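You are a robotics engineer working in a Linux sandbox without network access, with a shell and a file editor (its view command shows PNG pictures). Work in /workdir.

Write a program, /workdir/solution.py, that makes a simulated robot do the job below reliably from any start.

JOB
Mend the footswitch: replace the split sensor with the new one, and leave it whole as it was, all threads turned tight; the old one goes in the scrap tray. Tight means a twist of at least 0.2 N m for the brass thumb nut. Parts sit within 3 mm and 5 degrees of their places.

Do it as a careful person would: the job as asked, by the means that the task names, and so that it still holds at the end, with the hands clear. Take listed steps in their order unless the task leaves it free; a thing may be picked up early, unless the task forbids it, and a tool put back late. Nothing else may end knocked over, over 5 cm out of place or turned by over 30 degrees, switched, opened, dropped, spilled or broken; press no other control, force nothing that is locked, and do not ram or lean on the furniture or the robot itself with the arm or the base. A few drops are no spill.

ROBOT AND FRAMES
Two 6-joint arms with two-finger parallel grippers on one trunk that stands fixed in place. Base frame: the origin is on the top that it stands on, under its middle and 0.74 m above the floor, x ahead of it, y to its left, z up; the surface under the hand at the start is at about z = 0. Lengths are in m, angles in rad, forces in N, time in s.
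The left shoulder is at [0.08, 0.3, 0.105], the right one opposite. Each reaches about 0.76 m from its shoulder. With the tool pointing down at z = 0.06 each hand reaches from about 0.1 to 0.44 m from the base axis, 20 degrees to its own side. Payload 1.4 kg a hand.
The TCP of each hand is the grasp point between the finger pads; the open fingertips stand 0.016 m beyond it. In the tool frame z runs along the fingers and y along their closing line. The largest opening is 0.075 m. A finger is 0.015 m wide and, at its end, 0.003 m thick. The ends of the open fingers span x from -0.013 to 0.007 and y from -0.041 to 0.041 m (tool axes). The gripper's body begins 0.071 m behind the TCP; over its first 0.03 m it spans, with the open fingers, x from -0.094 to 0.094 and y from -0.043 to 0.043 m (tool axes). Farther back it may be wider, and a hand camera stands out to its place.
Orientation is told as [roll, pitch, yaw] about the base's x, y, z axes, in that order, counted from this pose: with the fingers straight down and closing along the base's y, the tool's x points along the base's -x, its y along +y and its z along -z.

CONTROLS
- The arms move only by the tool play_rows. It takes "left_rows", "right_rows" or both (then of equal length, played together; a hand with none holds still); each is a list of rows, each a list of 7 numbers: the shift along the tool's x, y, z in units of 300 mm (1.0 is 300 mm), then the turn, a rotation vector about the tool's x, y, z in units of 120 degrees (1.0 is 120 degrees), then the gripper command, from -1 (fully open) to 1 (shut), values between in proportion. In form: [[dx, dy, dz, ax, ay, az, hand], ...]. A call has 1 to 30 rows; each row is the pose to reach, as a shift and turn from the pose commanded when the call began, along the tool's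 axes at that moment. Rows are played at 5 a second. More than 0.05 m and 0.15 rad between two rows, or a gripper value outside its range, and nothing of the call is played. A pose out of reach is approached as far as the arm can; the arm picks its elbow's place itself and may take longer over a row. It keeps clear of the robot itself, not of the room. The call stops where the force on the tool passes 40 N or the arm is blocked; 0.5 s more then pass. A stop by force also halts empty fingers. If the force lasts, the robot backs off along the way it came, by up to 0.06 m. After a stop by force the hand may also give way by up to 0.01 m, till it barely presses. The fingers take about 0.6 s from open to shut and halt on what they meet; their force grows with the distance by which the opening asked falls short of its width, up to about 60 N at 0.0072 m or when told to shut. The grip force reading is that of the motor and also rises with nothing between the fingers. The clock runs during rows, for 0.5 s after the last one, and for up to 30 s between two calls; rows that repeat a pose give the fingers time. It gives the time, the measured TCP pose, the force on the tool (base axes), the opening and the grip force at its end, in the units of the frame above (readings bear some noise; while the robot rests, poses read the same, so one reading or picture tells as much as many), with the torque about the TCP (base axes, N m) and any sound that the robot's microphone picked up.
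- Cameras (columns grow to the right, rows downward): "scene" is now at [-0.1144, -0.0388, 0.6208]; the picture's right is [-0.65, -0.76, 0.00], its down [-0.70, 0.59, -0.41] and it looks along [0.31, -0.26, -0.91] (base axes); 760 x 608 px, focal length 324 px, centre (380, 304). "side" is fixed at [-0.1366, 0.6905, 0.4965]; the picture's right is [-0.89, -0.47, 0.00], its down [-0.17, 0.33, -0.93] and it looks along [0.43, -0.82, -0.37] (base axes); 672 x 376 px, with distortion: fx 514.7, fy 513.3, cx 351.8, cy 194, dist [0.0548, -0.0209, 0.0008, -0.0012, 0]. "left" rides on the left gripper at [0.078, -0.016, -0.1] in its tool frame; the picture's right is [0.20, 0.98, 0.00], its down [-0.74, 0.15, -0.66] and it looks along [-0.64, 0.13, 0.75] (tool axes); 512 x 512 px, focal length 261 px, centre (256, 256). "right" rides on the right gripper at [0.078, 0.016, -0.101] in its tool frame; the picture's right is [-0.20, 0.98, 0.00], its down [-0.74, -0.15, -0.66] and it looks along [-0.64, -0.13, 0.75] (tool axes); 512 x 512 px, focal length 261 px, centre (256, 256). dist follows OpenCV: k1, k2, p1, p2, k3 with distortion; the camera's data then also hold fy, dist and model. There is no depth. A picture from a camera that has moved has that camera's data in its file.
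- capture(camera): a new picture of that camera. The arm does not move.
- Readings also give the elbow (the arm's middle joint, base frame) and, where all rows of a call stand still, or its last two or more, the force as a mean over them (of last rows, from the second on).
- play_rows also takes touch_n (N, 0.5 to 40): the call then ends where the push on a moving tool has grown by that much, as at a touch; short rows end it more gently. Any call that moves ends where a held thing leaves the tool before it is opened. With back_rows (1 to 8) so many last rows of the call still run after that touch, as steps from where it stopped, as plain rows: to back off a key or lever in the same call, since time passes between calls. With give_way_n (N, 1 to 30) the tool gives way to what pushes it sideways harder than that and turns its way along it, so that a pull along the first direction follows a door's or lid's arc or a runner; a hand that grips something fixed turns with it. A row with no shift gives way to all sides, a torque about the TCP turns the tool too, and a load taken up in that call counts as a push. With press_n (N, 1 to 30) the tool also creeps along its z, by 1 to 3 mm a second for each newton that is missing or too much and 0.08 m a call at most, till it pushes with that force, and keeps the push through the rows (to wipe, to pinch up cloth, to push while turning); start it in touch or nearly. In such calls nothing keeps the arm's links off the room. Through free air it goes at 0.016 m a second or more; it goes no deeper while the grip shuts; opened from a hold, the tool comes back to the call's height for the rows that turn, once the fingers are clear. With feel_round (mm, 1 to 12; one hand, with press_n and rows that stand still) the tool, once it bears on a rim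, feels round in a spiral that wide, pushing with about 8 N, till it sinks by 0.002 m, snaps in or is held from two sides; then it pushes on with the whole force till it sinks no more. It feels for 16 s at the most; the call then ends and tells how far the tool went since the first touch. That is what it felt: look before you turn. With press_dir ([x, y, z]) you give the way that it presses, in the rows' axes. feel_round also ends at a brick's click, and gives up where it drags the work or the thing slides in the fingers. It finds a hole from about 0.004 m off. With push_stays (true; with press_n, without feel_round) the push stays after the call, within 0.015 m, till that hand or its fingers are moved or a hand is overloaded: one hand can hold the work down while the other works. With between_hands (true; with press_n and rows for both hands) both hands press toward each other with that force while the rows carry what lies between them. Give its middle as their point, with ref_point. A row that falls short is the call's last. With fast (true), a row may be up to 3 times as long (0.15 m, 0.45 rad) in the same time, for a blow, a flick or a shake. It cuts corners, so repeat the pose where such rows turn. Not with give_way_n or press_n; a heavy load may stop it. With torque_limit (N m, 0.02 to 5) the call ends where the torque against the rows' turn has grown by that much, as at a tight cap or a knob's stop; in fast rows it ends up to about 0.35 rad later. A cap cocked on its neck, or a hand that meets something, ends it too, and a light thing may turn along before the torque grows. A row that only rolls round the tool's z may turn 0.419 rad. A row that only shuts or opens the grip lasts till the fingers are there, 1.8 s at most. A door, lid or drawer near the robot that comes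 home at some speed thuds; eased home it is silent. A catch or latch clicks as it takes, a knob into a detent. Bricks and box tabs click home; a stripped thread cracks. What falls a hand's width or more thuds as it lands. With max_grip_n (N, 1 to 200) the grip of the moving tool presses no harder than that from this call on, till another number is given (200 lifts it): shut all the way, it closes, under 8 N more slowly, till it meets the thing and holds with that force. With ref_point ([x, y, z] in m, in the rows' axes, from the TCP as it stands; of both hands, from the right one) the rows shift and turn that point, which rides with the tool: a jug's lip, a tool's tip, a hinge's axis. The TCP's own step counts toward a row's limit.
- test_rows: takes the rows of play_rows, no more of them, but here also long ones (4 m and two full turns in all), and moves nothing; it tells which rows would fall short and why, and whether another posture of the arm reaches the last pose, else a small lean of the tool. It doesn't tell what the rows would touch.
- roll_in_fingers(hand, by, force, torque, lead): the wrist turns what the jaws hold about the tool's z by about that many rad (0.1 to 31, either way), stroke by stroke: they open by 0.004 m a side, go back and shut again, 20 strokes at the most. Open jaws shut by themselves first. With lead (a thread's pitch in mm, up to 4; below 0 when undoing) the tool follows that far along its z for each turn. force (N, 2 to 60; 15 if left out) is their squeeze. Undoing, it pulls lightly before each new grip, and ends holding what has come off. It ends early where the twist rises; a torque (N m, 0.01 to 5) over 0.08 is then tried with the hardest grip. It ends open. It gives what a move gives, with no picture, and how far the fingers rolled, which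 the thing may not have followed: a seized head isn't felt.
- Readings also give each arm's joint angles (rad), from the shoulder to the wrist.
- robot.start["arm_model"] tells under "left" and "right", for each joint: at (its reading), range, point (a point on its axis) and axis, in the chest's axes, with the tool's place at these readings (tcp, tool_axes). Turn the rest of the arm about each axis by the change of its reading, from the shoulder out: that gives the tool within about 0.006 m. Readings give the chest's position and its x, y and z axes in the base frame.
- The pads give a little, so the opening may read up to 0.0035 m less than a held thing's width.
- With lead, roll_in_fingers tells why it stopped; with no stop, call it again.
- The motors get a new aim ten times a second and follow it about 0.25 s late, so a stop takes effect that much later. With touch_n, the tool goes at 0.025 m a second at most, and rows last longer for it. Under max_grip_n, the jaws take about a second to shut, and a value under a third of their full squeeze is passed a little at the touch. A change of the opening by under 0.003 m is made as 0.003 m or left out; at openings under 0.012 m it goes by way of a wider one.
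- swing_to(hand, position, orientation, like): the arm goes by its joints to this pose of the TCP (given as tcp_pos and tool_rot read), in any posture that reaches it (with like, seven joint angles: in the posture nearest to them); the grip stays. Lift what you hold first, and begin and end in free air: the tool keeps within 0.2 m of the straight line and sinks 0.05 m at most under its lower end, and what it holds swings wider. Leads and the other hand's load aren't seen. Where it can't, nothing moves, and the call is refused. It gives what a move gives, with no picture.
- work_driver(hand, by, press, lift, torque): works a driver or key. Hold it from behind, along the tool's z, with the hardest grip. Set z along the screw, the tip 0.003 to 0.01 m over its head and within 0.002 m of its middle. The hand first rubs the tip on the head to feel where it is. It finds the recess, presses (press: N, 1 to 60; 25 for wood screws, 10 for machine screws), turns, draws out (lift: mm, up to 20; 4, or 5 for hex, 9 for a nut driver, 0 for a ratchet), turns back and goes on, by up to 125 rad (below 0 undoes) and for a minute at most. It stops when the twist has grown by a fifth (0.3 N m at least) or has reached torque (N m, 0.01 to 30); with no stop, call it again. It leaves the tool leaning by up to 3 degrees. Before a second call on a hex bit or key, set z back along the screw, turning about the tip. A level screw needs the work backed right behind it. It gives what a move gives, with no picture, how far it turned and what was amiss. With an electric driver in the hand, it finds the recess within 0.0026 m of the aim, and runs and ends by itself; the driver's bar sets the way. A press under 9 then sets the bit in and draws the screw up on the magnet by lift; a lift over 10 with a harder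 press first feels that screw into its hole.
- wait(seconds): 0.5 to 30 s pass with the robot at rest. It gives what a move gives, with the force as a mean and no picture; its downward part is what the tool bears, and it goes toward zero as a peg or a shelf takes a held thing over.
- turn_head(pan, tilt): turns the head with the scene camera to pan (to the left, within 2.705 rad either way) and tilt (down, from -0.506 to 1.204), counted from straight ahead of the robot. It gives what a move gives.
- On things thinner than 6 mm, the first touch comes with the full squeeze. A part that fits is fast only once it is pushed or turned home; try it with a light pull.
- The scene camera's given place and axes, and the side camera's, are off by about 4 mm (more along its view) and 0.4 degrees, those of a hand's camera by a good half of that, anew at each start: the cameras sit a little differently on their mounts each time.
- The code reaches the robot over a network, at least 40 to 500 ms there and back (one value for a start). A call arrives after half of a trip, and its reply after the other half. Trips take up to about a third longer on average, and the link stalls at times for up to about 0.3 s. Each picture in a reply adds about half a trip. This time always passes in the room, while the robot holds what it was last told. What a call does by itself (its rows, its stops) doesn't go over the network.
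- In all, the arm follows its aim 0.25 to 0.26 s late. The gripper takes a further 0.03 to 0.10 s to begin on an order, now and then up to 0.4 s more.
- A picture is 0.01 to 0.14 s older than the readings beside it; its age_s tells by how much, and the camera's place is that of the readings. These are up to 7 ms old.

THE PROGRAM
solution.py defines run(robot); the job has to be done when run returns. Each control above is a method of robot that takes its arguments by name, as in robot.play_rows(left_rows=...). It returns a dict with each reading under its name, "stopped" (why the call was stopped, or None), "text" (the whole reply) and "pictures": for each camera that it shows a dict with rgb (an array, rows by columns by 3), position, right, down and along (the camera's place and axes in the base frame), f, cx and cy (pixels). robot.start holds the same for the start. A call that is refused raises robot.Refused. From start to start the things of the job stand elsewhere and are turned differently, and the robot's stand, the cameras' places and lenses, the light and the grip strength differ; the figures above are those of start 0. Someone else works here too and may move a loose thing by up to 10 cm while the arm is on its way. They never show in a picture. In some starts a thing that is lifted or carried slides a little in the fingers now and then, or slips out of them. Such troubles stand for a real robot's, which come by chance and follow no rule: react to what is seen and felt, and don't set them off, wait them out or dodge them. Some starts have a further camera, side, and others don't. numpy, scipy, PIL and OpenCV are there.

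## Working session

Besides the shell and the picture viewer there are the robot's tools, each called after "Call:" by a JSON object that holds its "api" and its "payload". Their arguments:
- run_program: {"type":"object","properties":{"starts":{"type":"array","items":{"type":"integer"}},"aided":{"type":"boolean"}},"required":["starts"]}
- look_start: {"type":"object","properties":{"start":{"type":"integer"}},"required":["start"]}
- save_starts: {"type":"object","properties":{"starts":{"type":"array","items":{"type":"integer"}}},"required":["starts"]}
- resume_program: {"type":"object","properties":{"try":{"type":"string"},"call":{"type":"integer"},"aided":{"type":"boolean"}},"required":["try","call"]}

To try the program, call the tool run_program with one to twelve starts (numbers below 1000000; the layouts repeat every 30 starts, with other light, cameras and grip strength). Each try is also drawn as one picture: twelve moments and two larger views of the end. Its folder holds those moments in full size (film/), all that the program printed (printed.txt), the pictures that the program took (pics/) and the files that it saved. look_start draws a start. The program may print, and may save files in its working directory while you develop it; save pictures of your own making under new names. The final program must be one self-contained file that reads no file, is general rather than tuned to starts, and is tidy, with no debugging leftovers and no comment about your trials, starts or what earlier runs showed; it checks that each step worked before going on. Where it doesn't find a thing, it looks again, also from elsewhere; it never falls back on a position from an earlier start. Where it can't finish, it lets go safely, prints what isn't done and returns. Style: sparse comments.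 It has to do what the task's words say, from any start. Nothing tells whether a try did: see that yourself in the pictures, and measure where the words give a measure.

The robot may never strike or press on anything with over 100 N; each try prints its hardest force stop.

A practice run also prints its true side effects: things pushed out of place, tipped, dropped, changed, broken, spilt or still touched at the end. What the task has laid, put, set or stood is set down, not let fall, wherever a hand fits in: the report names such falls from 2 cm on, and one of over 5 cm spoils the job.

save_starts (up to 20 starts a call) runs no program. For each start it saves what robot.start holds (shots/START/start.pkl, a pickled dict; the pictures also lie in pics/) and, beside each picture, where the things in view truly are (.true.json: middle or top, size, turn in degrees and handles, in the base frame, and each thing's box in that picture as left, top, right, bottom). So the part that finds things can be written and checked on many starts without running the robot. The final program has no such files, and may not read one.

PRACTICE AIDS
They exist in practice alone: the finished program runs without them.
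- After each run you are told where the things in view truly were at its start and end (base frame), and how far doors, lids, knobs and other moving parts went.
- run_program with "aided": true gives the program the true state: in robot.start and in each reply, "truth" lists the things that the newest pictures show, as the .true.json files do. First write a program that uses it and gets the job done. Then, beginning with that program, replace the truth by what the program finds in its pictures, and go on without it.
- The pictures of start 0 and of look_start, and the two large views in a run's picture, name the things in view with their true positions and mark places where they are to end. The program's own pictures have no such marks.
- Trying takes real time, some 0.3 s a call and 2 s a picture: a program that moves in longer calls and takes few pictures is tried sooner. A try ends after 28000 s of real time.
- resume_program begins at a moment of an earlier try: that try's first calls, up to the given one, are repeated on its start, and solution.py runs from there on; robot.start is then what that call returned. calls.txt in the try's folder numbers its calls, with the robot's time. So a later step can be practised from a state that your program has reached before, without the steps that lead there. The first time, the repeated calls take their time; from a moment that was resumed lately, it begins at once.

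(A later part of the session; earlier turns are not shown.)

View /workdir/pics/a.png

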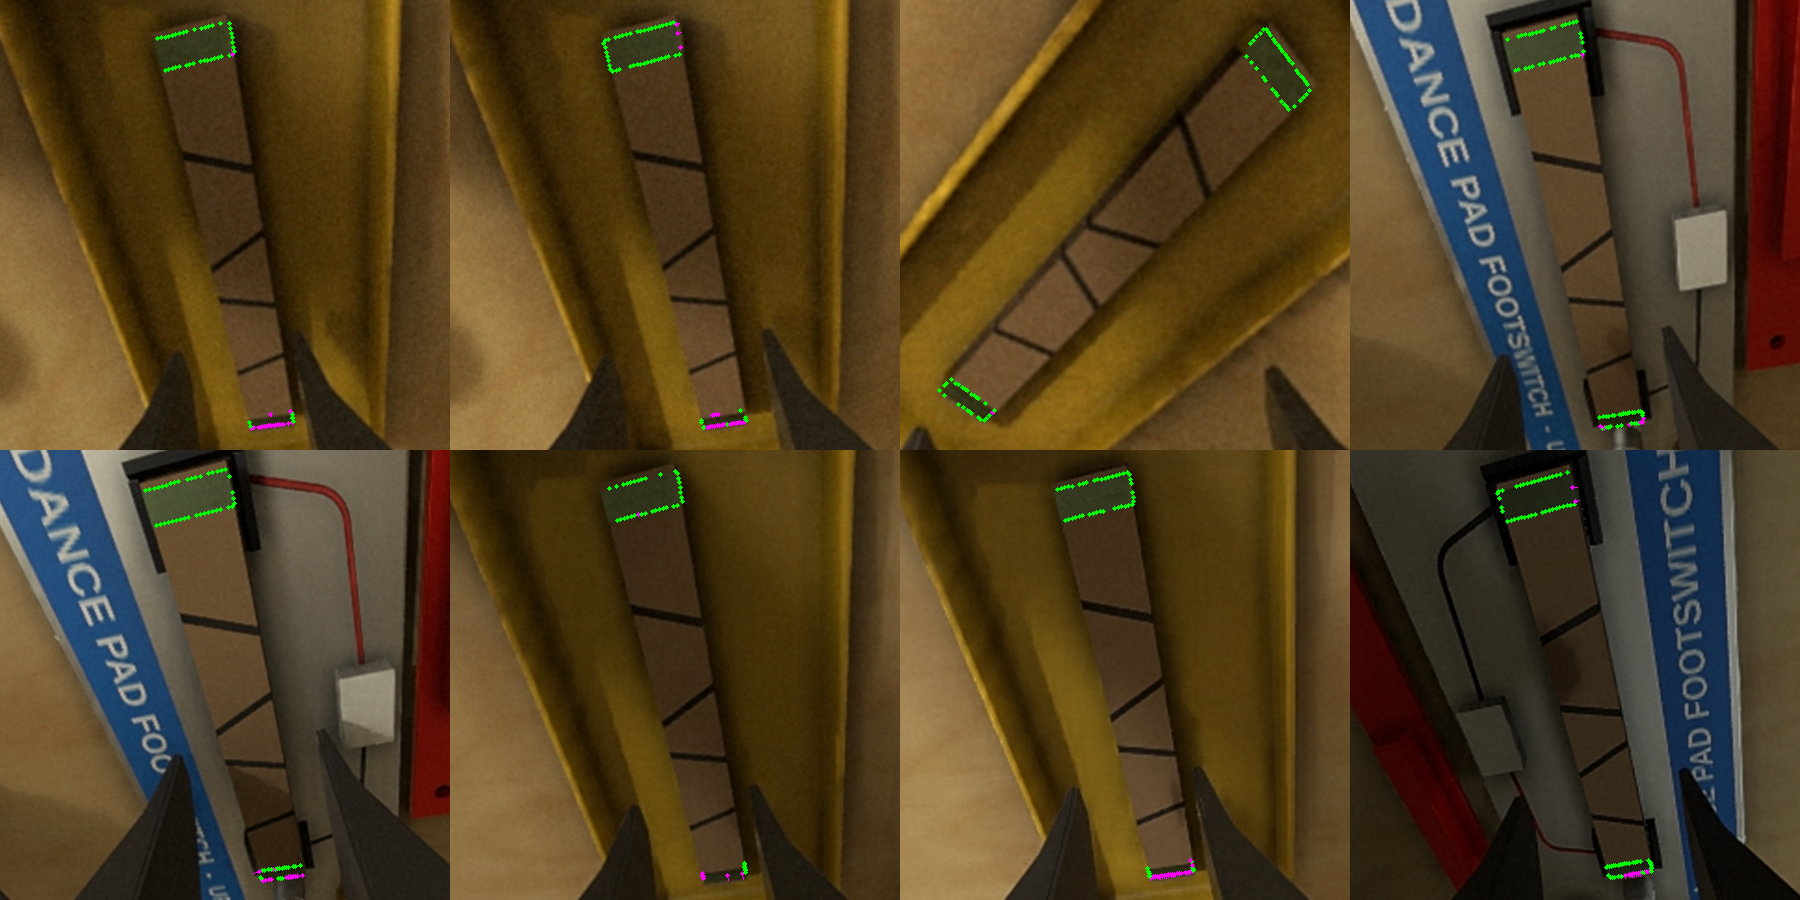

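```bash
cd /workdir && for r in 104 107 116; do echo == $r; sed -n '/checkpoint scrap/,/checkpoint new/p' runs/018_start$r/log.txt | grep -v "sight\|spot mount\|pic [0-9]* $" | sed 's/aim-q \[[^]]*\] //; s/ play / /' | cut -c1-130; done | head -230
```

```text
== 104
=== checkpoint scrap call 106 sim 233.4 real 420
  241s r 26  [-6.9 229.2 85.3|-0.1 0.1 82.1] w44.5 F [-2.0, -2.7, -0.3] M -0.06 G 0.0  
  spot new sensor [-4.0 238.0 0.0|0.0 0.0 172.0] 0.98
  refine [-5.1 236.1 0.2|-0.7 -0.2 173.6] 111 122
  243s r 4  [-6.0 235.6 39.4|0.2 -0.1 83.8] w44.5 F [0.4, -0.4, 1.1] M 0.0 G 0.0  
  spot new sensor [-5.1 237.3 0.0|0.0 0.0 172.0] 0.93
  refine [-4.3 236.3 -1.1|-0.7 -0.0 173.5] 77 122
  245s r 2  [-4.5 234.0 19.9|-0.2 -0.1 83.2] w44.5 F [0.2, 1.0, 0.7] M 0.03 G 0.1  
  246s r 1  [-3.9 234.0 19.6|-0.2 0.1 83.0] w18.7 F [-2.1, -2.2, 0.7] M 0.02 G 34.3  
  refine [-3.9 235.6 -0.9|-0.5 0.3 173.2] 56 82
  refine [-3.8 235.8 -1.2|-0.8 0.2 173.2] 55 82
  held [-0.2 1.7 1.0|0.6 -0.1 -0.2] 0.68 [-3.9 235.6 -0.9|-0.5 0.3 173.2]
  250s r 9  [-6.4 234.8 66.0|0.0 0.3 83.8] w18.7 F [-0.4, -1.4, -2.9] M -0.02 G 33.5  
  pic 33 sensor [0.251, -0.056, 0.054] yaw -96.0 tilt 1 z [0.045, 0.063]
  refine [-6.5 236.4 45.6|-0.3 0.0 174.0] 57 81
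  refine [-6.4 236.5 45.1|-0.6 0.1 174.1] 61 81
  held [-0.2 1.7 1.0|0.6 -0.1 -0.2] 0.7 [-6.5 236.4 45.6|-0.3 0.0 174.0]
  257s r 26  [-1.4 1.5 68.3|-0.2 0.4 -90.2] w18.7 F [1.8, -0.5, -0.3] M 0.04 G 34.1  
  pic 34 sensor [0.255, -0.289, 0.057] yaw 90.0 tilt 2 z [0.049, 0.066]
  refine [-0.3 0.2 48.6|-0.2 0.1 0.2] 52 81
  refine [-0.3 0.2 48.6|-0.2 0.1 0.2] 55 81
  held [-0.5 1.7 1.0|0.6 -0.1 -0.2] 0.64 [-0.3 0.2 48.6|-0.2 0.1 0.2]
  259s r 3  [-1.1 0.9 42.3|-0.3 0.4 -89.8] w18.7 F [1.2, 0.3, 0.6] M -0.04 G 33.8  
  pic 35 sensor [0.255, -0.29, 0.03] yaw 90.0 tilt 2 z [0.022, 0.039]
  refine [-1.3 -1.3 21.7|-0.2 0.5 0.1] 58 81
  refine [-1.2 -1.0 22.3|0.2 0.4 -0.0] 59 81
  held [-0.3 1.7 1.0|0.6 -0.1 -0.2] 0.72 [-1.3 -1.3 21.7|-0.2 0.5 0.1]
  miss 1.91
  260s r 1  [-0.2 1.6 43.2|0.1 0.5 -90.1] w18.7 F [1.1, -0.2, -0.8] M 0.01 G 33.9  
  pic 36 sensor [0.256, -0.289, 0.031] yaw 90.0 tilt 2 z [0.023, 0.04]
  refine [-0.2 -0.1 22.6|-0.1 -0.0 0.1] 60 81
  refine [-0.2 -0.1 22.6|-0.2 -0.0 0.1] 60 81
  held [-0.3 1.7 1.0|0.6 -0.1 -0.2] 0.74 [-0.2 -0.1 22.6|-0.1 -0.0 0.1]
  miss 0.3
  261s r 3  [-1.2 0.3 33.4|0.1 0.3 -90.2] w18.7 F [0.8, 0.5, 0.5] M -0.01 G 33.7  
  pic 37 sensor [0.256, -0.289, 0.022] yaw 90.0 tilt 2 z [0.013, 0.03]
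  refine [-0.6 -0.4 13.2|-0.2 -0.1 0.2] 52 81
  refine [-2.4 -2.2 8.8|-3.6 -0.0 0.4] 68 82
  held [1.5 3.2 5.6|3.9 -0.1 -0.3] 0.83 [-2.4 -2.2 8.8|-3.6 -0.0 0.4]
  262s r 2  [0.2 -0.5 35.0|-0.2 3.4 -90.7] w18.7 F [-0.8, 1.0, 2.8] M -0.06 G 33.3  
  pic 38 sensor [0.256, -0.29, 0.023] yaw 90.0 tilt 3 z [0.011, 0.035]
  refine [-2.0 -2.1 9.6|-0.6 0.4 -0.3] 58 82
  refine [-2.1 -2.5 8.8|-1.4 0.4 -0.4] 62 81
  held [1.6 3.1 5.6|3.9 -0.1 -0.3] 0.71 [-2.0 -2.1 9.6|-0.6 0.4 -0.3]
  264s r 1  [-0.1 0.3 33.9|-0.5 3.6 -90.3] w32.5 F [0.9, 0.6, -0.3] M 0.02 G 0.0  
  265s r 3  [-1.0 1.1 70.3|-0.2 3.5 -90.1] w32.5 F [0.2, -0.8, -1.5] M -0.02 G 0.0  
  spot new sensor [-0.0 -2.1 9.6|0.0 0.0 0.0] 0.99
  refine [-0.8 -0.7 8.8|-1.6 0.4 0.0] 92 122
  refine [-0.5 -0.2 10.2|-0.0 0.0 -0.2] 101 122
=== checkpoint new call 128 sim 265.0 real 486
== 107
=== checkpoint scrap call 92 sim 224.5 real 404
  232s r 25  [-21.5 274.1 84.7|-0.0 0.2 78.0] w43.5 F [-1.2, -3.5, -0.5] M -0.04 G 0.0  
  spot new sensor [-19.0 277.0 0.0|0.0 0.0 168.0] 0.98
  refine [-19.3 275.5 1.7|-0.1 -0.1 166.7] 115 122
  235s r 3  [-20.4 276.7 38.7|0.3 0.1 76.5] w43.5 F [0.8, 0.9, 1.6] M 0.06 G 0.1  
  spot new sensor [-17.4 277.5 0.0|0.0 0.0 168.0] 0.97
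  refine [-17.8 276.0 -0.8|-0.8 0.1 166.7] 90 122
  238s r 2  [-18.4 275.5 20.3|-0.1 -0.0 76.5] w43.5 F [0.3, 0.9, 0.9] M -0.03 G 0.0  
  239s r 1  [-18.1 275.5 19.9|0.0 -0.2 76.5] w18.6 F [0.2, 1.1, 3.4] M -0.01 G 32.1  
  refine [-18.6 275.4 -0.0|0.1 -0.0 166.7] 57 81
  refine [-18.7 275.3 0.1|0.2 -0.0 166.7] 56 82
  held [-0.5 -0.3 0.4|-0.3 -0.0 -0.2] 0.7 [-18.6 275.4 -0.0|0.1 -0.0 166.7]
  243s r 9  [-19.7 276.0 64.2|0.3 0.4 76.4] w18.4 F [-0.5, -0.5, -1.4] M 0.0 G 32.0  
  pic 29 sensor [0.238, -0.015, 0.052] yaw -104.0 tilt 1 z [0.043, 0.06]
  refine [-20.4 275.7 44.2|0.7 -0.3 166.6] 53 81
  refine [-20.5 275.7 44.5|0.9 -0.3 166.6] 52 81
  held [-0.5 -0.3 0.4|-0.3 -0.0 -0.2] 0.65 [-20.4 275.7 44.2|0.7 -0.3 166.6]
  245s r 1  [-18.8 276.4 68.4|0.3 0.4 76.4] w18.4 F [0.0, -1.3, -0.9] M 0.0 G 31.9  
  251s r 25  [-0.7 0.2 66.7|-0.3 -0.3 -90.5] w18.4 F [1.2, 0.0, -2.0] M 0.02 G 33.4  
  pic 30 sensor [0.257, -0.289, 0.055] yaw 90.0 tilt 1 z [0.047, 0.064]
  refine [1.2 0.6 47.7|0.1 0.0 -0.2] 49 82
  refine [0.9 0.4 46.9|-0.2 -0.0 -0.4] 58 82
  held [-0.8 -0.3 0.4|-0.3 -0.0 -0.2] 0.6 [1.2 0.6 47.7|0.1 0.0 -0.2]
  253s r 3  [-1.9 0.9 42.1|-0.3 -0.7 -89.8] w18.4 F [1.8, -0.7, 0.6] M 0.05 G 33.3  
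  pic 31 sensor [0.254, -0.289, 0.03] yaw 90.0 tilt 1 z [0.021, 0.039]
  refine [-1.7 0.2 22.1|-0.4 0.3 0.1] 54 82
  refine [-1.8 0.1 21.8|-0.5 0.3 0.0] 57 82
  held [-0.7 -0.3 0.4|-0.3 -0.0 -0.1] 0.66 [-1.7 0.2 22.1|-0.4 0.3 0.1]
  miss 1.83
  254s r 1  [-1.3 -0.5 41.3|-0.2 -0.3 -90.1] w18.4 F [0.7, 0.9, 0.0] M 0.0 G 33.3  
  pic 32 sensor [0.255, -0.289, 0.029] yaw 90.0 tilt 1 z [0.021, 0.038]
  refine [-0.6 0.3 21.3|-0.1 0.2 0.3] 57 82
  refine [-0.7 0.2 21.0|-0.1 0.2 0.2] 55 82
  held [-0.7 -0.3 0.5|-0.3 -0.0 -0.1] 0.7 [-0.6 0.3 21.3|-0.1 0.2 0.3]
  miss 0.98
  255s r 1  [-0.8 -0.2 42.8|0.1 -0.5 -90.3] w18.4 F [0.1, -0.4, -2.6] M 0.04 G 33.5  
  pic 33 sensor [0.256, -0.289, 0.031] yaw 90.0 tilt 1 z [0.022, 0.039]
  refine [-0.1 0.2 22.8|-0.2 -0.1 -0.3] 60 82
  refine [-0.1 0.2 22.7|-0.2 -0.1 -0.4] 59 82
  held [-0.7 -0.3 0.5|-0.3 -0.0 -0.0] 0.73 [-0.1 0.2 22.8|-0.2 -0.1 -0.3]
  miss 0.51
  257s r 4  [-0.9 0.9 32.8|-0.2 -0.4 -89.8] w18.4 F [-0.1, -0.5, 0.3] M -0.04 G 33.4  
  pic 34 sensor [0.256, -0.289, 0.021] yaw 90.0 tilt 1 z [0.012, 0.029]
  refine [-0.2 0.2 12.9|-0.1 0.2 -0.1] 51 82
  refine [-1.7 -1.4 9.2|-2.8 0.2 -0.2] 52 81
  held [-0.7 -0.3 0.5|-0.3 -0.0 -0.0] 0.62 [-0.2 0.2 12.9|-0.1 0.2 -0.1]
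  258s r 1  [-0.5 -0.4 31.4|-0.0 -0.4 -90.0] w18.4 F [-1.4, -2.1, 4.0] M 0.0 G 33.5  
  pic 35 sensor [0.256, -0.289, 0.019] yaw 90.0 tilt 1 z [0.011, 0.028]
  refine [-0.1 0.1 11.7|-0.1 0.0 0.1] 50 82
  refine [-2.1 -2.1 6.8|-3.7 0.1 0.2] 66 81
  held [1.4 1.5 5.5|3.3 -0.1 -0.1] 0.81 [-2.1 -2.1 6.8|-3.7 0.1 0.2]
  260s r 1  [-1.9 0.5 29.6|-0.1 -0.4 -89.9] w33.4 F [-0.4, -0.5, 0.1] M 0.0 G 0.1  
  262s r 4  [-3.0 2.6 70.8|-0.4 -0.5 -90.0] w33.4 F [0.4, -0.3, -1.0] M 0.04 G 0.0  
  spot new sensor [-0.1 -2.1 6.8|0.0 0.0 0.0] 1.0
  refine [-0.7 -0.4 9.4|-1.1 0.1 0.2] 101 122
  refine [-0.6 0.1 10.2|-0.0 0.0 0.1] 87 122
=== checkpoint new call 117 sim 261.5 real 479
== 116
=== checkpoint scrap call 113 sim 257.2 real 459
  spot new sensor [-15.0 315.0 0.0|0.0 0.0 104.0] 0.45
  264s r 13  [66.5 -424.1 123.5|-0.3 0.0 -17.0] w32.8 F [-1.7, 1.4, -2.7] M 0.03 G 0.0  
  266s l 3  [7.6 320.8 83.9|0.2 -0.2 14.2] w44.5 F [1.3, 0.8, 1.4] M 0.04 G 0.2  
  spot new sensor [-19.0 319.0 0.0|0.0 0.0 104.0] 0.93
  refine [-18.4 320.7 -4.8|0.0 -0.2 102.8] 84 103
  268s l 4  [1.7 325.4 38.2|-0.1 0.3 12.8] w44.5 F [0.4, -0.5, 0.7] M 0.0 G 0.0  
  spot new sensor [-18.5 319.4 -0.0|0.0 0.0 104.0] 0.95
  refine [-20.1 319.8 -0.7|0.8 -0.0 103.0] 73 103
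  270s l 3  [3.4 324.8 19.9|0.0 0.3 12.9] w44.5 F [-0.5, -0.3, -0.4] M -0.01 G 0.1  
  272s l 1  [2.5 324.1 17.9|-0.1 0.3 13.0] w18.7 F [-0.4, -0.2, 1.4] M 0.02 G 34.2  
  refine [-19.1 319.8 -2.2|-2.1 -0.2 102.8] 40 67
  refine [-16.6 320.4 -3.8|-1.4 -0.1 102.6] 46 70
  held [-0.7 -22.0 -0.1|2.4 0.3 0.2] 0.6 [-19.1 319.8 -2.2|-2.1 -0.2 102.8]
  275s l 9  [3.0 324.3 69.5|-0.3 0.5 13.2] w18.7 F [-1.2, -1.2, -1.7] M 0.04 G 33.9  
  pic 36 sensor [0.189, 0.378, 0.059] yaw -167.0 tilt 0 z [0.051, 0.067]
  refine [-18.7 319.8 49.4|-1.9 -0.1 103.0] 38 67
  refine [-15.8 320.5 48.2|-0.5 -0.2 102.9] 42 70
  held [-0.5 -21.9 -0.1|2.4 0.3 0.2] 0.57 [-18.7 319.8 49.4|-1.9 -0.1 103.0]
  280s l 16  [128.4 16.6 69.8|-0.6 2.3 -90.2] w18.7 F [-0.2, 1.9, -1.5] M -0.03 G 33.8  
  281s l 1  [129.7 17.2 66.4|-0.2 2.3 -89.5] w18.7 F [0.7, -0.5, 0.5] M -0.02 G 34.2  
  pic 37 sensor [0.336, 0.101, 0.056] yaw 90.0 tilt 3 z [0.045, 0.067]
  refine [129.4 40.8 45.3|0.1 -0.0 0.4] 47 67
  refine [129.4 39.0 44.5|1.0 -0.1 0.3] 47 69
  held [-0.6 -21.9 -0.1|2.4 0.3 0.2] 0.7 [129.4 40.8 45.3|0.1 -0.0 0.4]
  282s l 4  [128.6 16.2 27.6|-0.4 2.3 -90.0] w18.7 F [-0.7, 0.4, -0.9] M 0.0 G 33.5  
  283s l 1  [129.2 18.4 20.6|-0.3 2.3 -89.7] w18.7 F [0.1, 0.4, 0.9] M 0.0 G 34.1  
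  284s l 1  [129.1 16.6 19.1|-0.1 2.1 -90.0] w18.7 F [0.9, -0.4, 3.8] M 0.02 G 34.1  
  285s l 1  [128.0 16.6 16.6|-0.5 2.4 -90.0] w32.5 F [-0.2, 0.0, 0.7] M -0.03 G 0.1  
  287s l 6  [127.8 17.6 79.0|-0.9 2.9 -90.1] w32.5 F [-1.4, 1.6, -0.9] M 0.0 G 0.0  
  288s l 1  [131.4 40.3 85.5|0.3 0.1 -90.3] w43.7 F [1.1, -1.3, 0.7] M 0.0 G 0.1  
  spot new sensor [129.8 39.2 0.0|0.0 0.0 0.0] 1.0
  refine [129.4 41.2 -0.4|0.4 0.2 0.2] 88 122
  refine [129.4 41.1 -0.0|0.0 -0.0 0.2] 84 122
  290s l 4  [130.0 41.4 39.4|0.1 -0.0 -89.5] w43.7 F [1.2, -1.8, 0.2] M -0.02 G 0.0  
  spot new sensor [129.4 39.1 -0.0|0.0 0.0 0.0] 0.98
  refine [129.6 40.6 -1.6|-0.5 0.0 0.0] 92 122
  refine [129.4 40.9 -0.0|0.0 -0.0 0.0] 86 122
  292s l 2  [128.6 40.6 21.0|0.2 -0.1 -90.3] w43.7 F [-0.4, 0.7, 0.9] M -0.03 G 0.1  
  292s l 1  [128.7 40.8 21.1|0.2 -0.1 -90.5] w18.7 F [0.3, 0.3, 2.2] M -0.02 G 32.1  
  refine [129.0 40.3 -0.9|0.2 -0.1 -0.1] 51 81
  refine [129.9 39.1 -4.0|-2.2 -0.2 -0.6] 59 82
  held [0.4 1.3 2.3|-0.2 -0.0 -0.3] 0.63 [129.0 40.3 -0.9|0.2 -0.1 -0.1]
  295s l 10  [128.6 42.9 66.9|-0.3 0.4 -90.3] w18.5 F [-0.6, -0.4, -1.1] M 0.05 G 32.2  
  pic 41 sensor [0.335, 0.101, 0.054] yaw 90.0 tilt 1 z [0.045, 0.062]
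  refine [127.7 40.5 44.6|0.6 0.3 -0.1] 56 83
  refine [128.1 39.9 42.8|-0.7 0.2 -0.5] 53 81
  held [0.5 1.3 2.3|-0.2 -0.0 -0.3] 0.67 [127.7 40.5 44.6|0.6 0.3 -0.1]
  296s l 1  [127.1 42.1 67.7|-0.5 0.6 -90.5] w18.5 F [-0.3, 0.0, -1.6] M -0.02 G 31.6  
  298s l 5  [-1.9 1.4 67.8|-0.2 -0.2 -90.6] w18.5 F [1.0, 0.9, -0.8] M -0.04 G 32.0  
  pic 42 sensor [0.205, 0.063, 0.054] yaw 90.0 tilt 1 z [0.045, 0.063]
  refine [-2.0 2.5 46.5|0.3 0.1 -0.2] 53 83
  refine [-1.5 1.9 44.8|-0.9 0.1 -0.6] 56 81
  held [0.5 1.3 2.3|-0.2 -0.0 -0.3] 0.64 [-2.0 2.5 46.5|0.3 0.1 -0.2]
  300s l 3  [0.8 1.8 44.5|0.1 -0.2 -90.0] w18.5 F [0.2, 0.1, -0.6] M -0.02 G 31.9  
  refine [-0.0 -0.1 23.0|0.0 -0.1 0.1] 58 83
  refine [0.4 -0.7 21.4|-1.1 -0.1 -0.1] 56 81
  held [0.5 1.3 2.3|-0.2 -0.0 -0.2] 0.7 [-0.0 -0.1 23.0|0.0 -0.1 0.1]
  miss 0.2
  301s l 2  [-0.8 0.7 34.6|-0.1 -0.1 -90.6] w18.5 F [-0.5, 0.7, 0.0] M -0.02 G 31.9  
  refine [0.3 0.2 12.6|0.2 0.1 -0.1] 46 82
  refine [0.9 -0.5 10.6|-1.3 0.0 -0.3] 57 82
  held [0.5 1.3 2.3|-0.2 -0.0 -0.2] 0.56 [0.3 0.2 12.6|0.2 0.1 -0.1]
  302s l 1  [1.5 1.3 33.3|0.2 -0.1 -90.0] w18.5 F [0.7, -0.9, 3.6] M -0.04 G 31.5  
  refine [0.7 -0.0 11.4|0.1 -0.1 0.2] 50 82
  refine [1.5 -0.7 9.4|-1.3 -0.1 0.3] 54 81
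  held [0.5 1.3 2.3|-0.2 -0.0 -0.3] 0.61 [0.7 -0.0 11.4|0.1 -0.1 0.2]
  303s l 1  [0.9 1.1 33.1|0.1 -0.1 -90.1] w32.5 F [0.4, -0.4, 1.3] M 0.0 G 0.0  
  305s l 4  [0.9 1.7 68.5|0.1 0.2 -90.0] w32.5 F [0.1, 0.9, -0.6] M 0.02 G 0.0  
  spot new sensor [0.7 -0.0 11.4|0.0 0.0 0.0] 1.01
  refine [1.0 -0.1 10.8|-0.6 0.0 -0.1] 91 122
  refine [1.0 0.1 11.0|-0.0 -0.0 -0.0] 96 122
=== checkpoint new call 154 sim 304.6 real 561
```

```bash
cd /workdir; ls; ls src dev runs | head -100; wc -l src/*; cat build.sh; cat lg.sh
```

```text
__pycache__
build.sh
buildx.sh
crop.py
dev
kv.py
lg.sh
mont.py
pics
rect.py
runs
shots
solution.py
src
src_v1
src_v2
start0
summ.py
dev:
X.pkl
ba.pkl
ba.py
base0.py
batch.py
batch2.py
bench.py
col.py
fing.pkl
fing.py
fing2.py
fit0.py
kf.py
nutrows.pkl
off.py
ref.py
t1.py
t10.py
t11.py
t12.py
t13.py
t2.py
t3.py
t4.py
t5.py
t6.py
t7.py
t8.py
t9.py
v1.pkl
v2.pkl

runs:
002_start1
004_start11
005_start11
006_start0
006_start15
007_start0
008_start0
008_start11
009_start0
010_start0
011_start0
012_start0
013_start0
014_start0
015_start0
016_start101
016_start102
016_start116
016_start129
017_start116
018_start103
018_start104
018_start105
018_start107
018_start114
018_start116

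src:
a_geo.py
b_edges.py
c_parts.py
d_arm.py
dev.py
e_job.py
x1.py
x2.py
x3.py
x4.py
x5.py
x6.py
x7.py
x8.py
   90 src/a_geo.py
  205 src/b_edges.py
   89 src/c_parts.py
  340 src/d_arm.py
   75 src/dev.py
  508 src/e_job.py
   18 src/x1.py
   25 src/x2.py
   31 src/x3.py
   57 src/x4.py
   24 src/x5.py
   41 src/x6.py
   13 src/x7.py
   26 src/x8.py
 1542 total
#!/bin/bash
# usage: build.sh [RUN CHECKPOINT|- -] [STOP]
cd /workdir
if [ -n "$1" ] && [ "$1" != - ]; then R="('$1','$2')"; grep "checkpoint $2 " runs/$1/log.txt; else R=None; fi
{ cat src/a_geo.py src/b_edges.py src/c_parts.py src/d_arm.py src/dev.py; echo "RESUME = $R; STOP = '$3'"; cat src/e_job.py; } > solution.py
python3 -m py_compile solution.py; date
#!/bin/bash
# usage: lg.sh RUN [from-regex] [lines] : compact log
sed -n "/${2:-.}/,\$p" runs/$1/log.txt | grep -v "^  refine\|^  sight\|^  pic [0-9]* $\|^    \|^  File\|^Traceback\|^$" | sed 's/aim-q \[[^]]*\] //; s/ play / /; s/{.fast.: True}/fast/' | cut -c1-${W:-190} | head -${3:-80}
```

```bash
cd /workdir; cat src/a_geo.py src/b_edges.py
```

```text
import contextlib
import copy
import itertools

import cv2
import numpy as np
from scipy.linalg import block_diag
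from scipy.ndimage import gaussian_filter1d, map_coordinates
from scipy.spatial.transform import Rotation

inv = np.linalg.inv
norm = np.linalg.norm
DOWN = np.diag([-1.0, 1.0, -1.0])


class Trouble(Exception):
    """A step could not be done."""


class Mishap(Trouble):
    """A step went wrong, but can be begun again."""


# ---------------------------------------------------------------- poses

def pose(turn=None, at=(0, 0, 0)):
    T = np.eye(4)
    if turn is not None:
        T[:3, :3] = turn
    T[:3, 3] = at
    return T


def shift(x=0.0, y=0.0, z=0.0):
    return pose(None, (x, y, z))


def rodrigues(vector):
    return cv2.Rodrigues(np.array(vector, float))[0]


def level(x, y, z, yaw=0.0):
    return pose(rodrigues([0, 0, yaw]), (x, y, z))


def downward(x, y, z, yaw=0.0):
    return level(x, y, z, yaw) @ pose(DOWN)


def twist(x):
    return pose(rodrigues(x[3:]), x[:3])


def untwist(T):
    return np.r_[T[:3, 3], Rotation.from_matrix(T[:3, :3]).as_rotvec()]


def apply(T, points):
    return np.asarray(points) @ T[:3, :3].T + T[:3, 3]


def heading(T):
    """Yaw of an upright part or of a tool that points down."""
    return np.arctan2(-T[0, 1], T[1, 1])


def wrap(angle, period=2 * np.pi):
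    return (angle + period / 2) % period - period / 2


def lean(T):
    return np.arccos(min(1.0, abs(T[2, 2])))


def flattened(T, z):
    return level(T[0, 3], T[1, 3], z, heading(T))


def raised(T, z):
    return shift(z=z - T[2, 3]) @ T


def apart(A, B):
    return norm(A[:2, 3] - B[:2, 3])


def gap(solids, points):
    """How far points lie outside of boxes, each given by the pose of its foot, half its width and length, and its height."""
    return np.min([(abs(apply(inv(T), points) - (0, 0, height / 2)) - (x, y, height / 2)).max(-1)
                   for T, (x, y, height) in solids], axis=0)


# ---------------------------------------------------------------- pictures

def ramp(value, low, high):
    return np.clip((value - low) / (high - low), 0, 1)


COLOURS = {
    "blue": lambda r, g, b: ramp(b / r, 1.1, 1.5) * ramp(b / g, 1.05, 1.2),
    "red": lambda r, g, b: ramp(r / g, 1.7, 2.6) * ramp(g / b, 0.75, 0.95),
    "yellow": lambda r, g, b: ramp(g / b, 1.9, 2.7) * ramp(g / r, 0.45, 0.6),
    "green": lambda r, g, b: ramp(g / r, 0.9, 0.98) * ramp(g / np.sqrt(r * b), 1.13, 1.22) * ramp(g / b, 1.15, 1.3)}


class Picture:
    """A camera picture with the colour channels in which the parts' edges show."""

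    def __init__(self, data):
        self.f = data["f"]
        self.centre = np.array([data["cx"], data["cy"]]) - 0.5
        axes = np.array([data["right"], data["down"], data["along"]]).T
        self.pose = pose(Rotation.from_matrix(axes).as_matrix(), data["position"])
        self.rgb = np.asarray(data["rgb"], np.float32)
        self.size = np.array(self.rgb.shape[1::-1])
        self.hidden = np.zeros(self.rgb.shape[:2], np.uint8)
        r, g, b = self.planes = cv2.split(self.rgb)
        total = r + g + b + 20
        blue = ((b - r) / total > 0.1).astype(np.uint8)
        patch = cv2.morphologyEx(blue, cv2.MORPH_CLOSE, np.ones((13, 13), np.uint8))
        self.channel = {
            "blue": b - r, "patch": cv2.GaussianBlur(patch * np.float32(100), (0, 0), 1),
            "bluish": 300 * (b - r) / total, "reddish": 300 * (r - g) / total, "greenish": 300 * (g - r) / total,
            "yellowish": 300 * (g - b) / total, "light": total / 3, "dark": -self.rgb.max(2)}

    def project(self, T, points):
        v = apply(T, points)
        return v[..., :2] / np.maximum(v[..., 2:], 1e-3) * self.f + self.centre

    def sample(self, image, u):
        return map_coordinates(image, [u[..., 1], u[..., 0]], order=1, mode="nearest")

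    def shows(self, u):
        inside = ((u > 3) & (u < self.size - 4)).all(-1)
        return inside & (self.sample(self.hidden, u) == 0)

    def cover(self, T, points, margin=5):
        """Marks the outline of these points as hidden."""
        if apply(T, points)[:, 2].min() < 0.01:
            return
        hull = cv2.convexHull(np.clip(self.project(T, points), -2000, 2000).astype(np.int32))
        cv2.fillPoly(self.hidden, [hull], 255)
        cv2.polylines(self.hidden, [hull], True, 255, margin)

    def top_view(self, points, colour):
        """How much each of these places shows of a colour, and whether it is in view."""
        u = self.project(inv(self.pose), points)
        r, g, b = (self.sample(image, u) + 5 for image in self.planes)
        seen = self.shows(u)
        return COLOURS[colour](r, g, b) * seen, seen

    def find_edges(self, T, edges, reach):
        """Looks across each point of an outline for its edge: model points, pixels, normals."""
        points, along = edges.points, edges.along
        if edges.side:
            outward = np.cross(along, [0, 0, 1])
            facing = ((inv(T)[:3, 3] - points) * outward).sum(1) * edges.side > 0
            points, along = points[facing], along[facing]
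        u = self.project(T, points)
        seen = self.shows(u)
        points, u = points[seen], u[seen]
        t = self.project(T, points + 1e-4 * along[seen]) - u
        t /= norm(t, axis=1, keepdims=True) + 1e-12
        n = np.c_[-t[:, 1], t[:, 0]]
        s = np.arange(-reach - 3, reach + 3.01, 0.5)
        grid = u[:, None] + s[None, :, None] * n[:, None]

        def fall(image):
            profile = sum(self.sample(image, grid + k * t[:, None]) for k in (-1, 0, 1)) / 3
            return -2 * gaussian_filter1d(profile, 1.4, axis=1, order=1)

        rows = np.arange(len(u))
        slope = change = norm([fall(image) for image in self.planes], axis=0)
        if edges.channel != "any":
            slope = fall(self.channel[edges.channel])
        best = np.argmax(slope[:, 6:-6] * (1 - 0.3 * (s[6:-6] / reach) ** 2), 1) + 6
        strong = (slope[rows, best] > edges.contrast) & (slope[rows, best] >= np.maximum(slope[rows, best - 1], slope[rows, best + 1]))
        if edges.channel.endswith("ish"):
            # Blur shifts the edge of a colour ratio towards its darker side.
            slope = change
            best = np.argmax(change * (abs(s - s[best, None]) <= 2) * (1 - 0.1 * (s - s[best, None]) ** 2), 1)
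        a, b, c = (slope[rows, best + k] for k in (-1, 0, 1))
        offset = s[best] + 0.5 * np.clip(0.5 * (a - c) / np.minimum(a - 2 * b + c, -1e-6), -1, 1)
        found = u + offset[:, None] * n
        good = strong & self.shows(found)
        return points[good], found[good], n[good], len(u)


class Edges:
    """Points on an outline that has more of a colour channel to its left than to its right.

    With side 1 only the stretch that faces the camera counts, with -1 the one turned away.
    """

    def __init__(self, corners, channel, contrast=5, side=0, step=0.003, closed=True):
        corners = np.array(corners, float)
        points, along = [], []
        for a, b in zip(corners, np.roll(corners, -1, 0) if closed else corners[1:]):
            count = max(1, round(norm(b - a) / step))
            points += [a + (b - a) * (k + 0.5) / count for k in range(count)]
            along += [(b - a) / norm(b - a)] * count
        self.points, self.along = np.array(points), np.array(along)
        self.channel, self.contrast, self.side = channel, contrast, side

    def seen_from(self, eye, solids):
        """The outline without the points that these solids hide."""
        rays = self.points[:, None] + (eye - self.points)[:, None] * np.linspace(0, 0.7, 60)[:, None]
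        free = gap(solids, rays).min(1) > 0.0015
        part = copy.copy(self)
        part.points, part.along = self.points[free], self.along[free]
        return part


def rectangle(x0, x1, y0, y1, z):
    return [(x0, y0, z), (x1, y0, z), (x1, y1, z), (x0, y1, z)]


def circle(radius, z, count=40, x=0.0, y=0.0):
    a = np.arange(count) * 2 * np.pi / count
    radius /= np.cos(np.pi / count)
    return np.c_[x + radius * np.cos(a), y + radius * np.sin(a), np.full(count, z)]


def silhouette(outline, height, channel, contrast=8, **options):
    """The edges of an upright solid on this outline: its top's far ones and its foot's near ones."""
    return [Edges(np.add(outline, (0, 0, height)), channel, contrast, side=-1, **options),
            Edges(outline, channel, contrast, side=1, **options)]


def fit(picture, place, spread, stages, start=None):
    """Fits outlines to a picture.

    place(x) is the part's pose in the camera for the unknowns x, whose prior covariance is spread;
    stages lists (outlines, reach in pixels). Gives x, its covariance, and how many points
    lie on an edge and how many were in view.
    """
    prior = inv(spread)
    x = np.zeros(len(prior)) if start is None else np.array(start, float)
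    for outlines, reach in stages:
        found = [picture.find_edges(place(x), edges, reach) for edges in outlines]
        points, pixels, normals = (np.concatenate([f[k] for f in found]) for k in range(3))
        scale = max(0.4, reach / 4)

        def miss(x):
            return ((picture.project(place(x), points) - pixels) * normals).sum(1)

        r = miss(x)
        J = np.array([(miss(x + 1e-5 * d) - r) / 1e-5 for d in np.eye(len(x))]).T
        for k in range(5):
            weight = 1 / (1 + (r / (scale * (3 if k == 0 else 1))) ** 2) ** 2 / (2 * scale) ** 2
            information = J.T @ (J * weight[:, None]) + prior
            x = x - np.linalg.solve(information, J.T @ (weight * r) + prior @ x)
            r = miss(x)
    return x, inv(information), int((abs(r) < 0.7).sum()), sum(f[3] for f in found)


def refine(picture, T, loose, stages):
    """A part's pose, fitted from T, which is off by about loose along and about its axes."""
    view = inv(picture.pose) @ T
    x, _, good, seen = fit(picture, lambda x: view @ twist(x), np.diag(np.maximum(loose, 1e-6) ** 2), stages)
    note("  refine", T @ twist(x), good, seen)  # dev
    return T @ twist(x), good / max(seen, 12)


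def spot(picture, part, around, radius, yaws=None):
    """Where a part's colours fit best within radius of a place: its pose, and about the share of it that shows."""
    cell = 0.002 if radius < 0.2 else 0.004 if part.size[1] > 0.09 else 0.003
    half = int((max(part.size[:2]) + 0.025) / cell)
    count = int(radius / cell) + half
    x, y = np.meshgrid(*[np.arange(-count, count + 1) * cell] * 2, indexing="ij")
    near = np.hypot(x, y) <= radius
    kx, ky = (v[count - half:count + half + 1, count - half:count + half + 1] for v in (x, y))
    maps = []
    for colour, (_, _, z), _ in part.patches:
        points = np.stack([x, y, np.full_like(x, z)], -1) + around
        maps.append(np.array(picture.top_view(points, colour), np.float32))
    best, found = 0, None
    for yaw in part.yaws if yaws is None else yaws:
        u, v = kx * np.cos(yaw) + ky * np.sin(yaw), ky * np.cos(yaw) - kx * np.sin(yaw)
        score, area = 0, 0
        for (shown, seen), (_, middle, sizes) in zip(maps, part.patches):
            if len(sizes) == 1:
                outside = np.hypot(u, v) - sizes[0]
            else:
                outside = np.maximum(abs(u - middle[0]) - sizes[0], abs(v - middle[1]) - sizes[1])
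            inside = ramp(outside, cell / 2, -cell / 2)
            around_it = ramp(outside, 0.005, 0.014) * (outside < 0.022)
            weight = 1.2 * inside + 0.3 * ramp(outside, 0.012, -0.004) - 0.5 * around_it
            score = score + cv2.filter2D(shown, -1, weight) - cv2.filter2D(seen, -1, 0.5 * inside)
            area += inside.sum()
        k = np.unravel_index(np.argmax(score * near), score.shape)
        if score[k] / area > best:
            best, found = score[k] / area, level(x[k] + around[0], y[k] + around[1], around[2], yaw)
    note("  spot", part.name, found, round(best, 2))  # dev
    return found, best
```

```bash
cd /workdir; cat src/c_parts.py
```

```text
# ---------------------------------------------------------------- the parts, in their own frames

class Part:
    """A part with its origin under its middle and its length along y.

    size is half its width, half its length and its height; a patch is a colour, a middle and half sizes.
    The hand takes it with the TCP at grasp and its camera towards y; there the part is width wide,
    and the fingers are told to shut to squeeze.
    """

    def __init__(self, name, size, patches, edges=(), rough=None, boxes=None, grasp=(0, 0, 0), width=0, squeeze=0,
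                 turn=np.pi):
        self.name, self.size, self.patches, self.width, self.squeeze = name, size, patches, width, squeeze
        self.boxes = boxes or [size]
        self.edges, self.rough = list(edges), list(edges if rough is None else rough)
        self.hold = downward(*grasp, -np.pi / 2)
        self.round = not turn
        self.offsets = (0,) if self.round else [y - grasp[1] for y in (grasp[1], 0.025, -0.025, 0.045, -0.045)]
        self.yaws = [0.0] if self.round else np.arange(0, turn, np.radians(4))
        self.corners = np.array([(x, y, z) for x in (-1, 1) for y in (-1, 1) for z in (0, 1)]) * size
        self.ends = np.array([(0, size[1], 0), (0, -size[1], 0)]) * (not self.round)

    def stages(self, *reaches):
        return [(self.rough if reach > 3 else self.edges, reach) for reach in reaches]


STUDS = (0.097, -0.097)
PLATE_TOP, SEAT, CRADLE_TOP, BAR_REST, NUT_REST, NUT_FREE, STUD_TOP = 0.0102, 0.011, 0.019, 0.027, 0.032, 0.0385, 0.043
TRAY_FLOOR, CARRY, PITCH = 0.004, 0.048, 0.001
OPEN, CLEAR, HARD = 0.075, 0.038, 0.0185
NUT_GRASP, TIGHT = 0.0185, 0.36

LABEL = rectangle(-0.0509, -0.025, -0.1199, 0.1199, 0.0115)
MOUNT = Part(
    "mount", (0.055, 0.13, 0.04),
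    [("blue", (-0.038, 0, 0.0115), (0.013, 0.12)), ("red", (0, 0, 0.033), (0.013, 0.112))],
    edges=[Edges(LABEL, "blue", 6),
           Edges(rectangle(-0.0549, 0.0549, -0.1299, 0.1299, PLATE_TOP), "bluish", 3, side=-1),
           Edges(rectangle(0.0322, 0.0498, -0.0139, 0.0139, 0.0201), "light", 5, step=0.002)],
    turn=2 * np.pi)
LABEL_PATCH = Edges(LABEL, "patch", 10)

BORE = Edges(circle(0.00335, 0.014, 16), "dark", 2)
NUTS = [Part(
    name, (0.0132, 0.0132, 0.014), [("yellow", (0, 0, 0.009), (0.0132,))],
    edges=[BORE, *silhouette(circle(0.013, 0.0016), 0.0124, "any", 6)],
    rough=[BORE, *silhouette(circle(0.013, 0.0016), 0.0124, "yellowish", 3)],
    grasp=(0, 0, NUT_GRASP), width=0.0264, squeeze=0.0232, turn=0) for name in ("left nut", "right nut")]
STUDS_OF = dict(zip(NUTS, STUDS))

BAR = Part(
    "bar", (0.013, 0.112, 0.019), [("red", (0, 0, 0.005), (0.013, 0.112))],
    edges=silhouette(rectangle(-0.0129, 0.0129, -0.1119, 0.1119, 0), 0.005, "reddish")
    + [edges for y in STUDS for edges in silhouette(circle(0.0039, 0, 20, y=y)[::-1], 0.005, "reddish", 5)],
    boxes=[(0.013, 0.112, 0.005), (0.006, 0.05, 0.019)], grasp=(0, 0.028, 0.023), width=0.012, squeeze=0.005)

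NEW = Part(
    "new sensor", (0.01, 0.075, 0.016), [("blue", (0, 0, 0.012), (0.01, 0.0665))],
    edges=[edges for s in (1, -1) for edges in (
        *silhouette([(0.01 * s, -0.064 * s, 0), (0.01 * s, 0.064 * s, 0)], 0.016, "bluish", closed=False),
        Edges([(0.009 * s, 0.0665 * s, 0.016), (-0.009 * s, 0.0665 * s, 0.016)], "blue", 6, step=0.001, closed=False))],
    grasp=(0, 0, 0.0195), width=0.02, squeeze=0.015)

OLD = Part(
    "split sensor", (0.01, 0.075, 0.016), [("green", (0, y, 0.015), (0.01, 0.0035)) for y in (0.07, -0.07)],
    edges=[Edges(rectangle(-0.01, 0.01, y - 0.0035, y + 0.0035, 0.016), "greenish", 3, step=0.001) for y in (0.07, -0.07)],
    grasp=(0, 0, 0.0195), width=0.02, squeeze=0.015)

TRAY = Part("tray", (0.05, 0.1, 0.028), [("yellow", (0, 0, 0.024), (0.05, 0.1))])

# The mount's plate, cradle, junction box and studs.
FIXTURES = [(shift(), (0.055, 0.13, 0.0115)), (shift(), (0.0145, 0.105, CRADLE_TOP)), (shift(0.041), (0.009, 0.014, 0.02)),
            *[(shift(0, y), (0.003, 0.003, STUD_TOP)) for y in STUDS]]

FINGER = np.array([(-0.0571, 0.0028, -0.04), (-0.0095, 0, 0.0139), (0.0047, 0, 0.0157),
                   (0.0047, 0.003, 0.0157), (0.0045, 0.0079, -0.0109), (0.0046, 0.0184, -0.036)])
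HAND_BODY = [(x, y, z) for x in (-0.085, 0.012) for y in (-0.06, 0.06) for z in (-0.066, -0.1)]


def finger_outline(width, side):
    return (FINGER + [0, width / 2, 0]) * [1, side, 1]


def finger_points(width):
    return np.array([(x, side * (width / 2 + y), 0.016 - back)
                     for back in np.arange(0, 0.046, 0.005) for side in (1, -1) for y in (0, 0.003 + 0.22 * back)
                     for x in np.linspace(-0.008 - 0.88 * back, 0.005, 6)])
```

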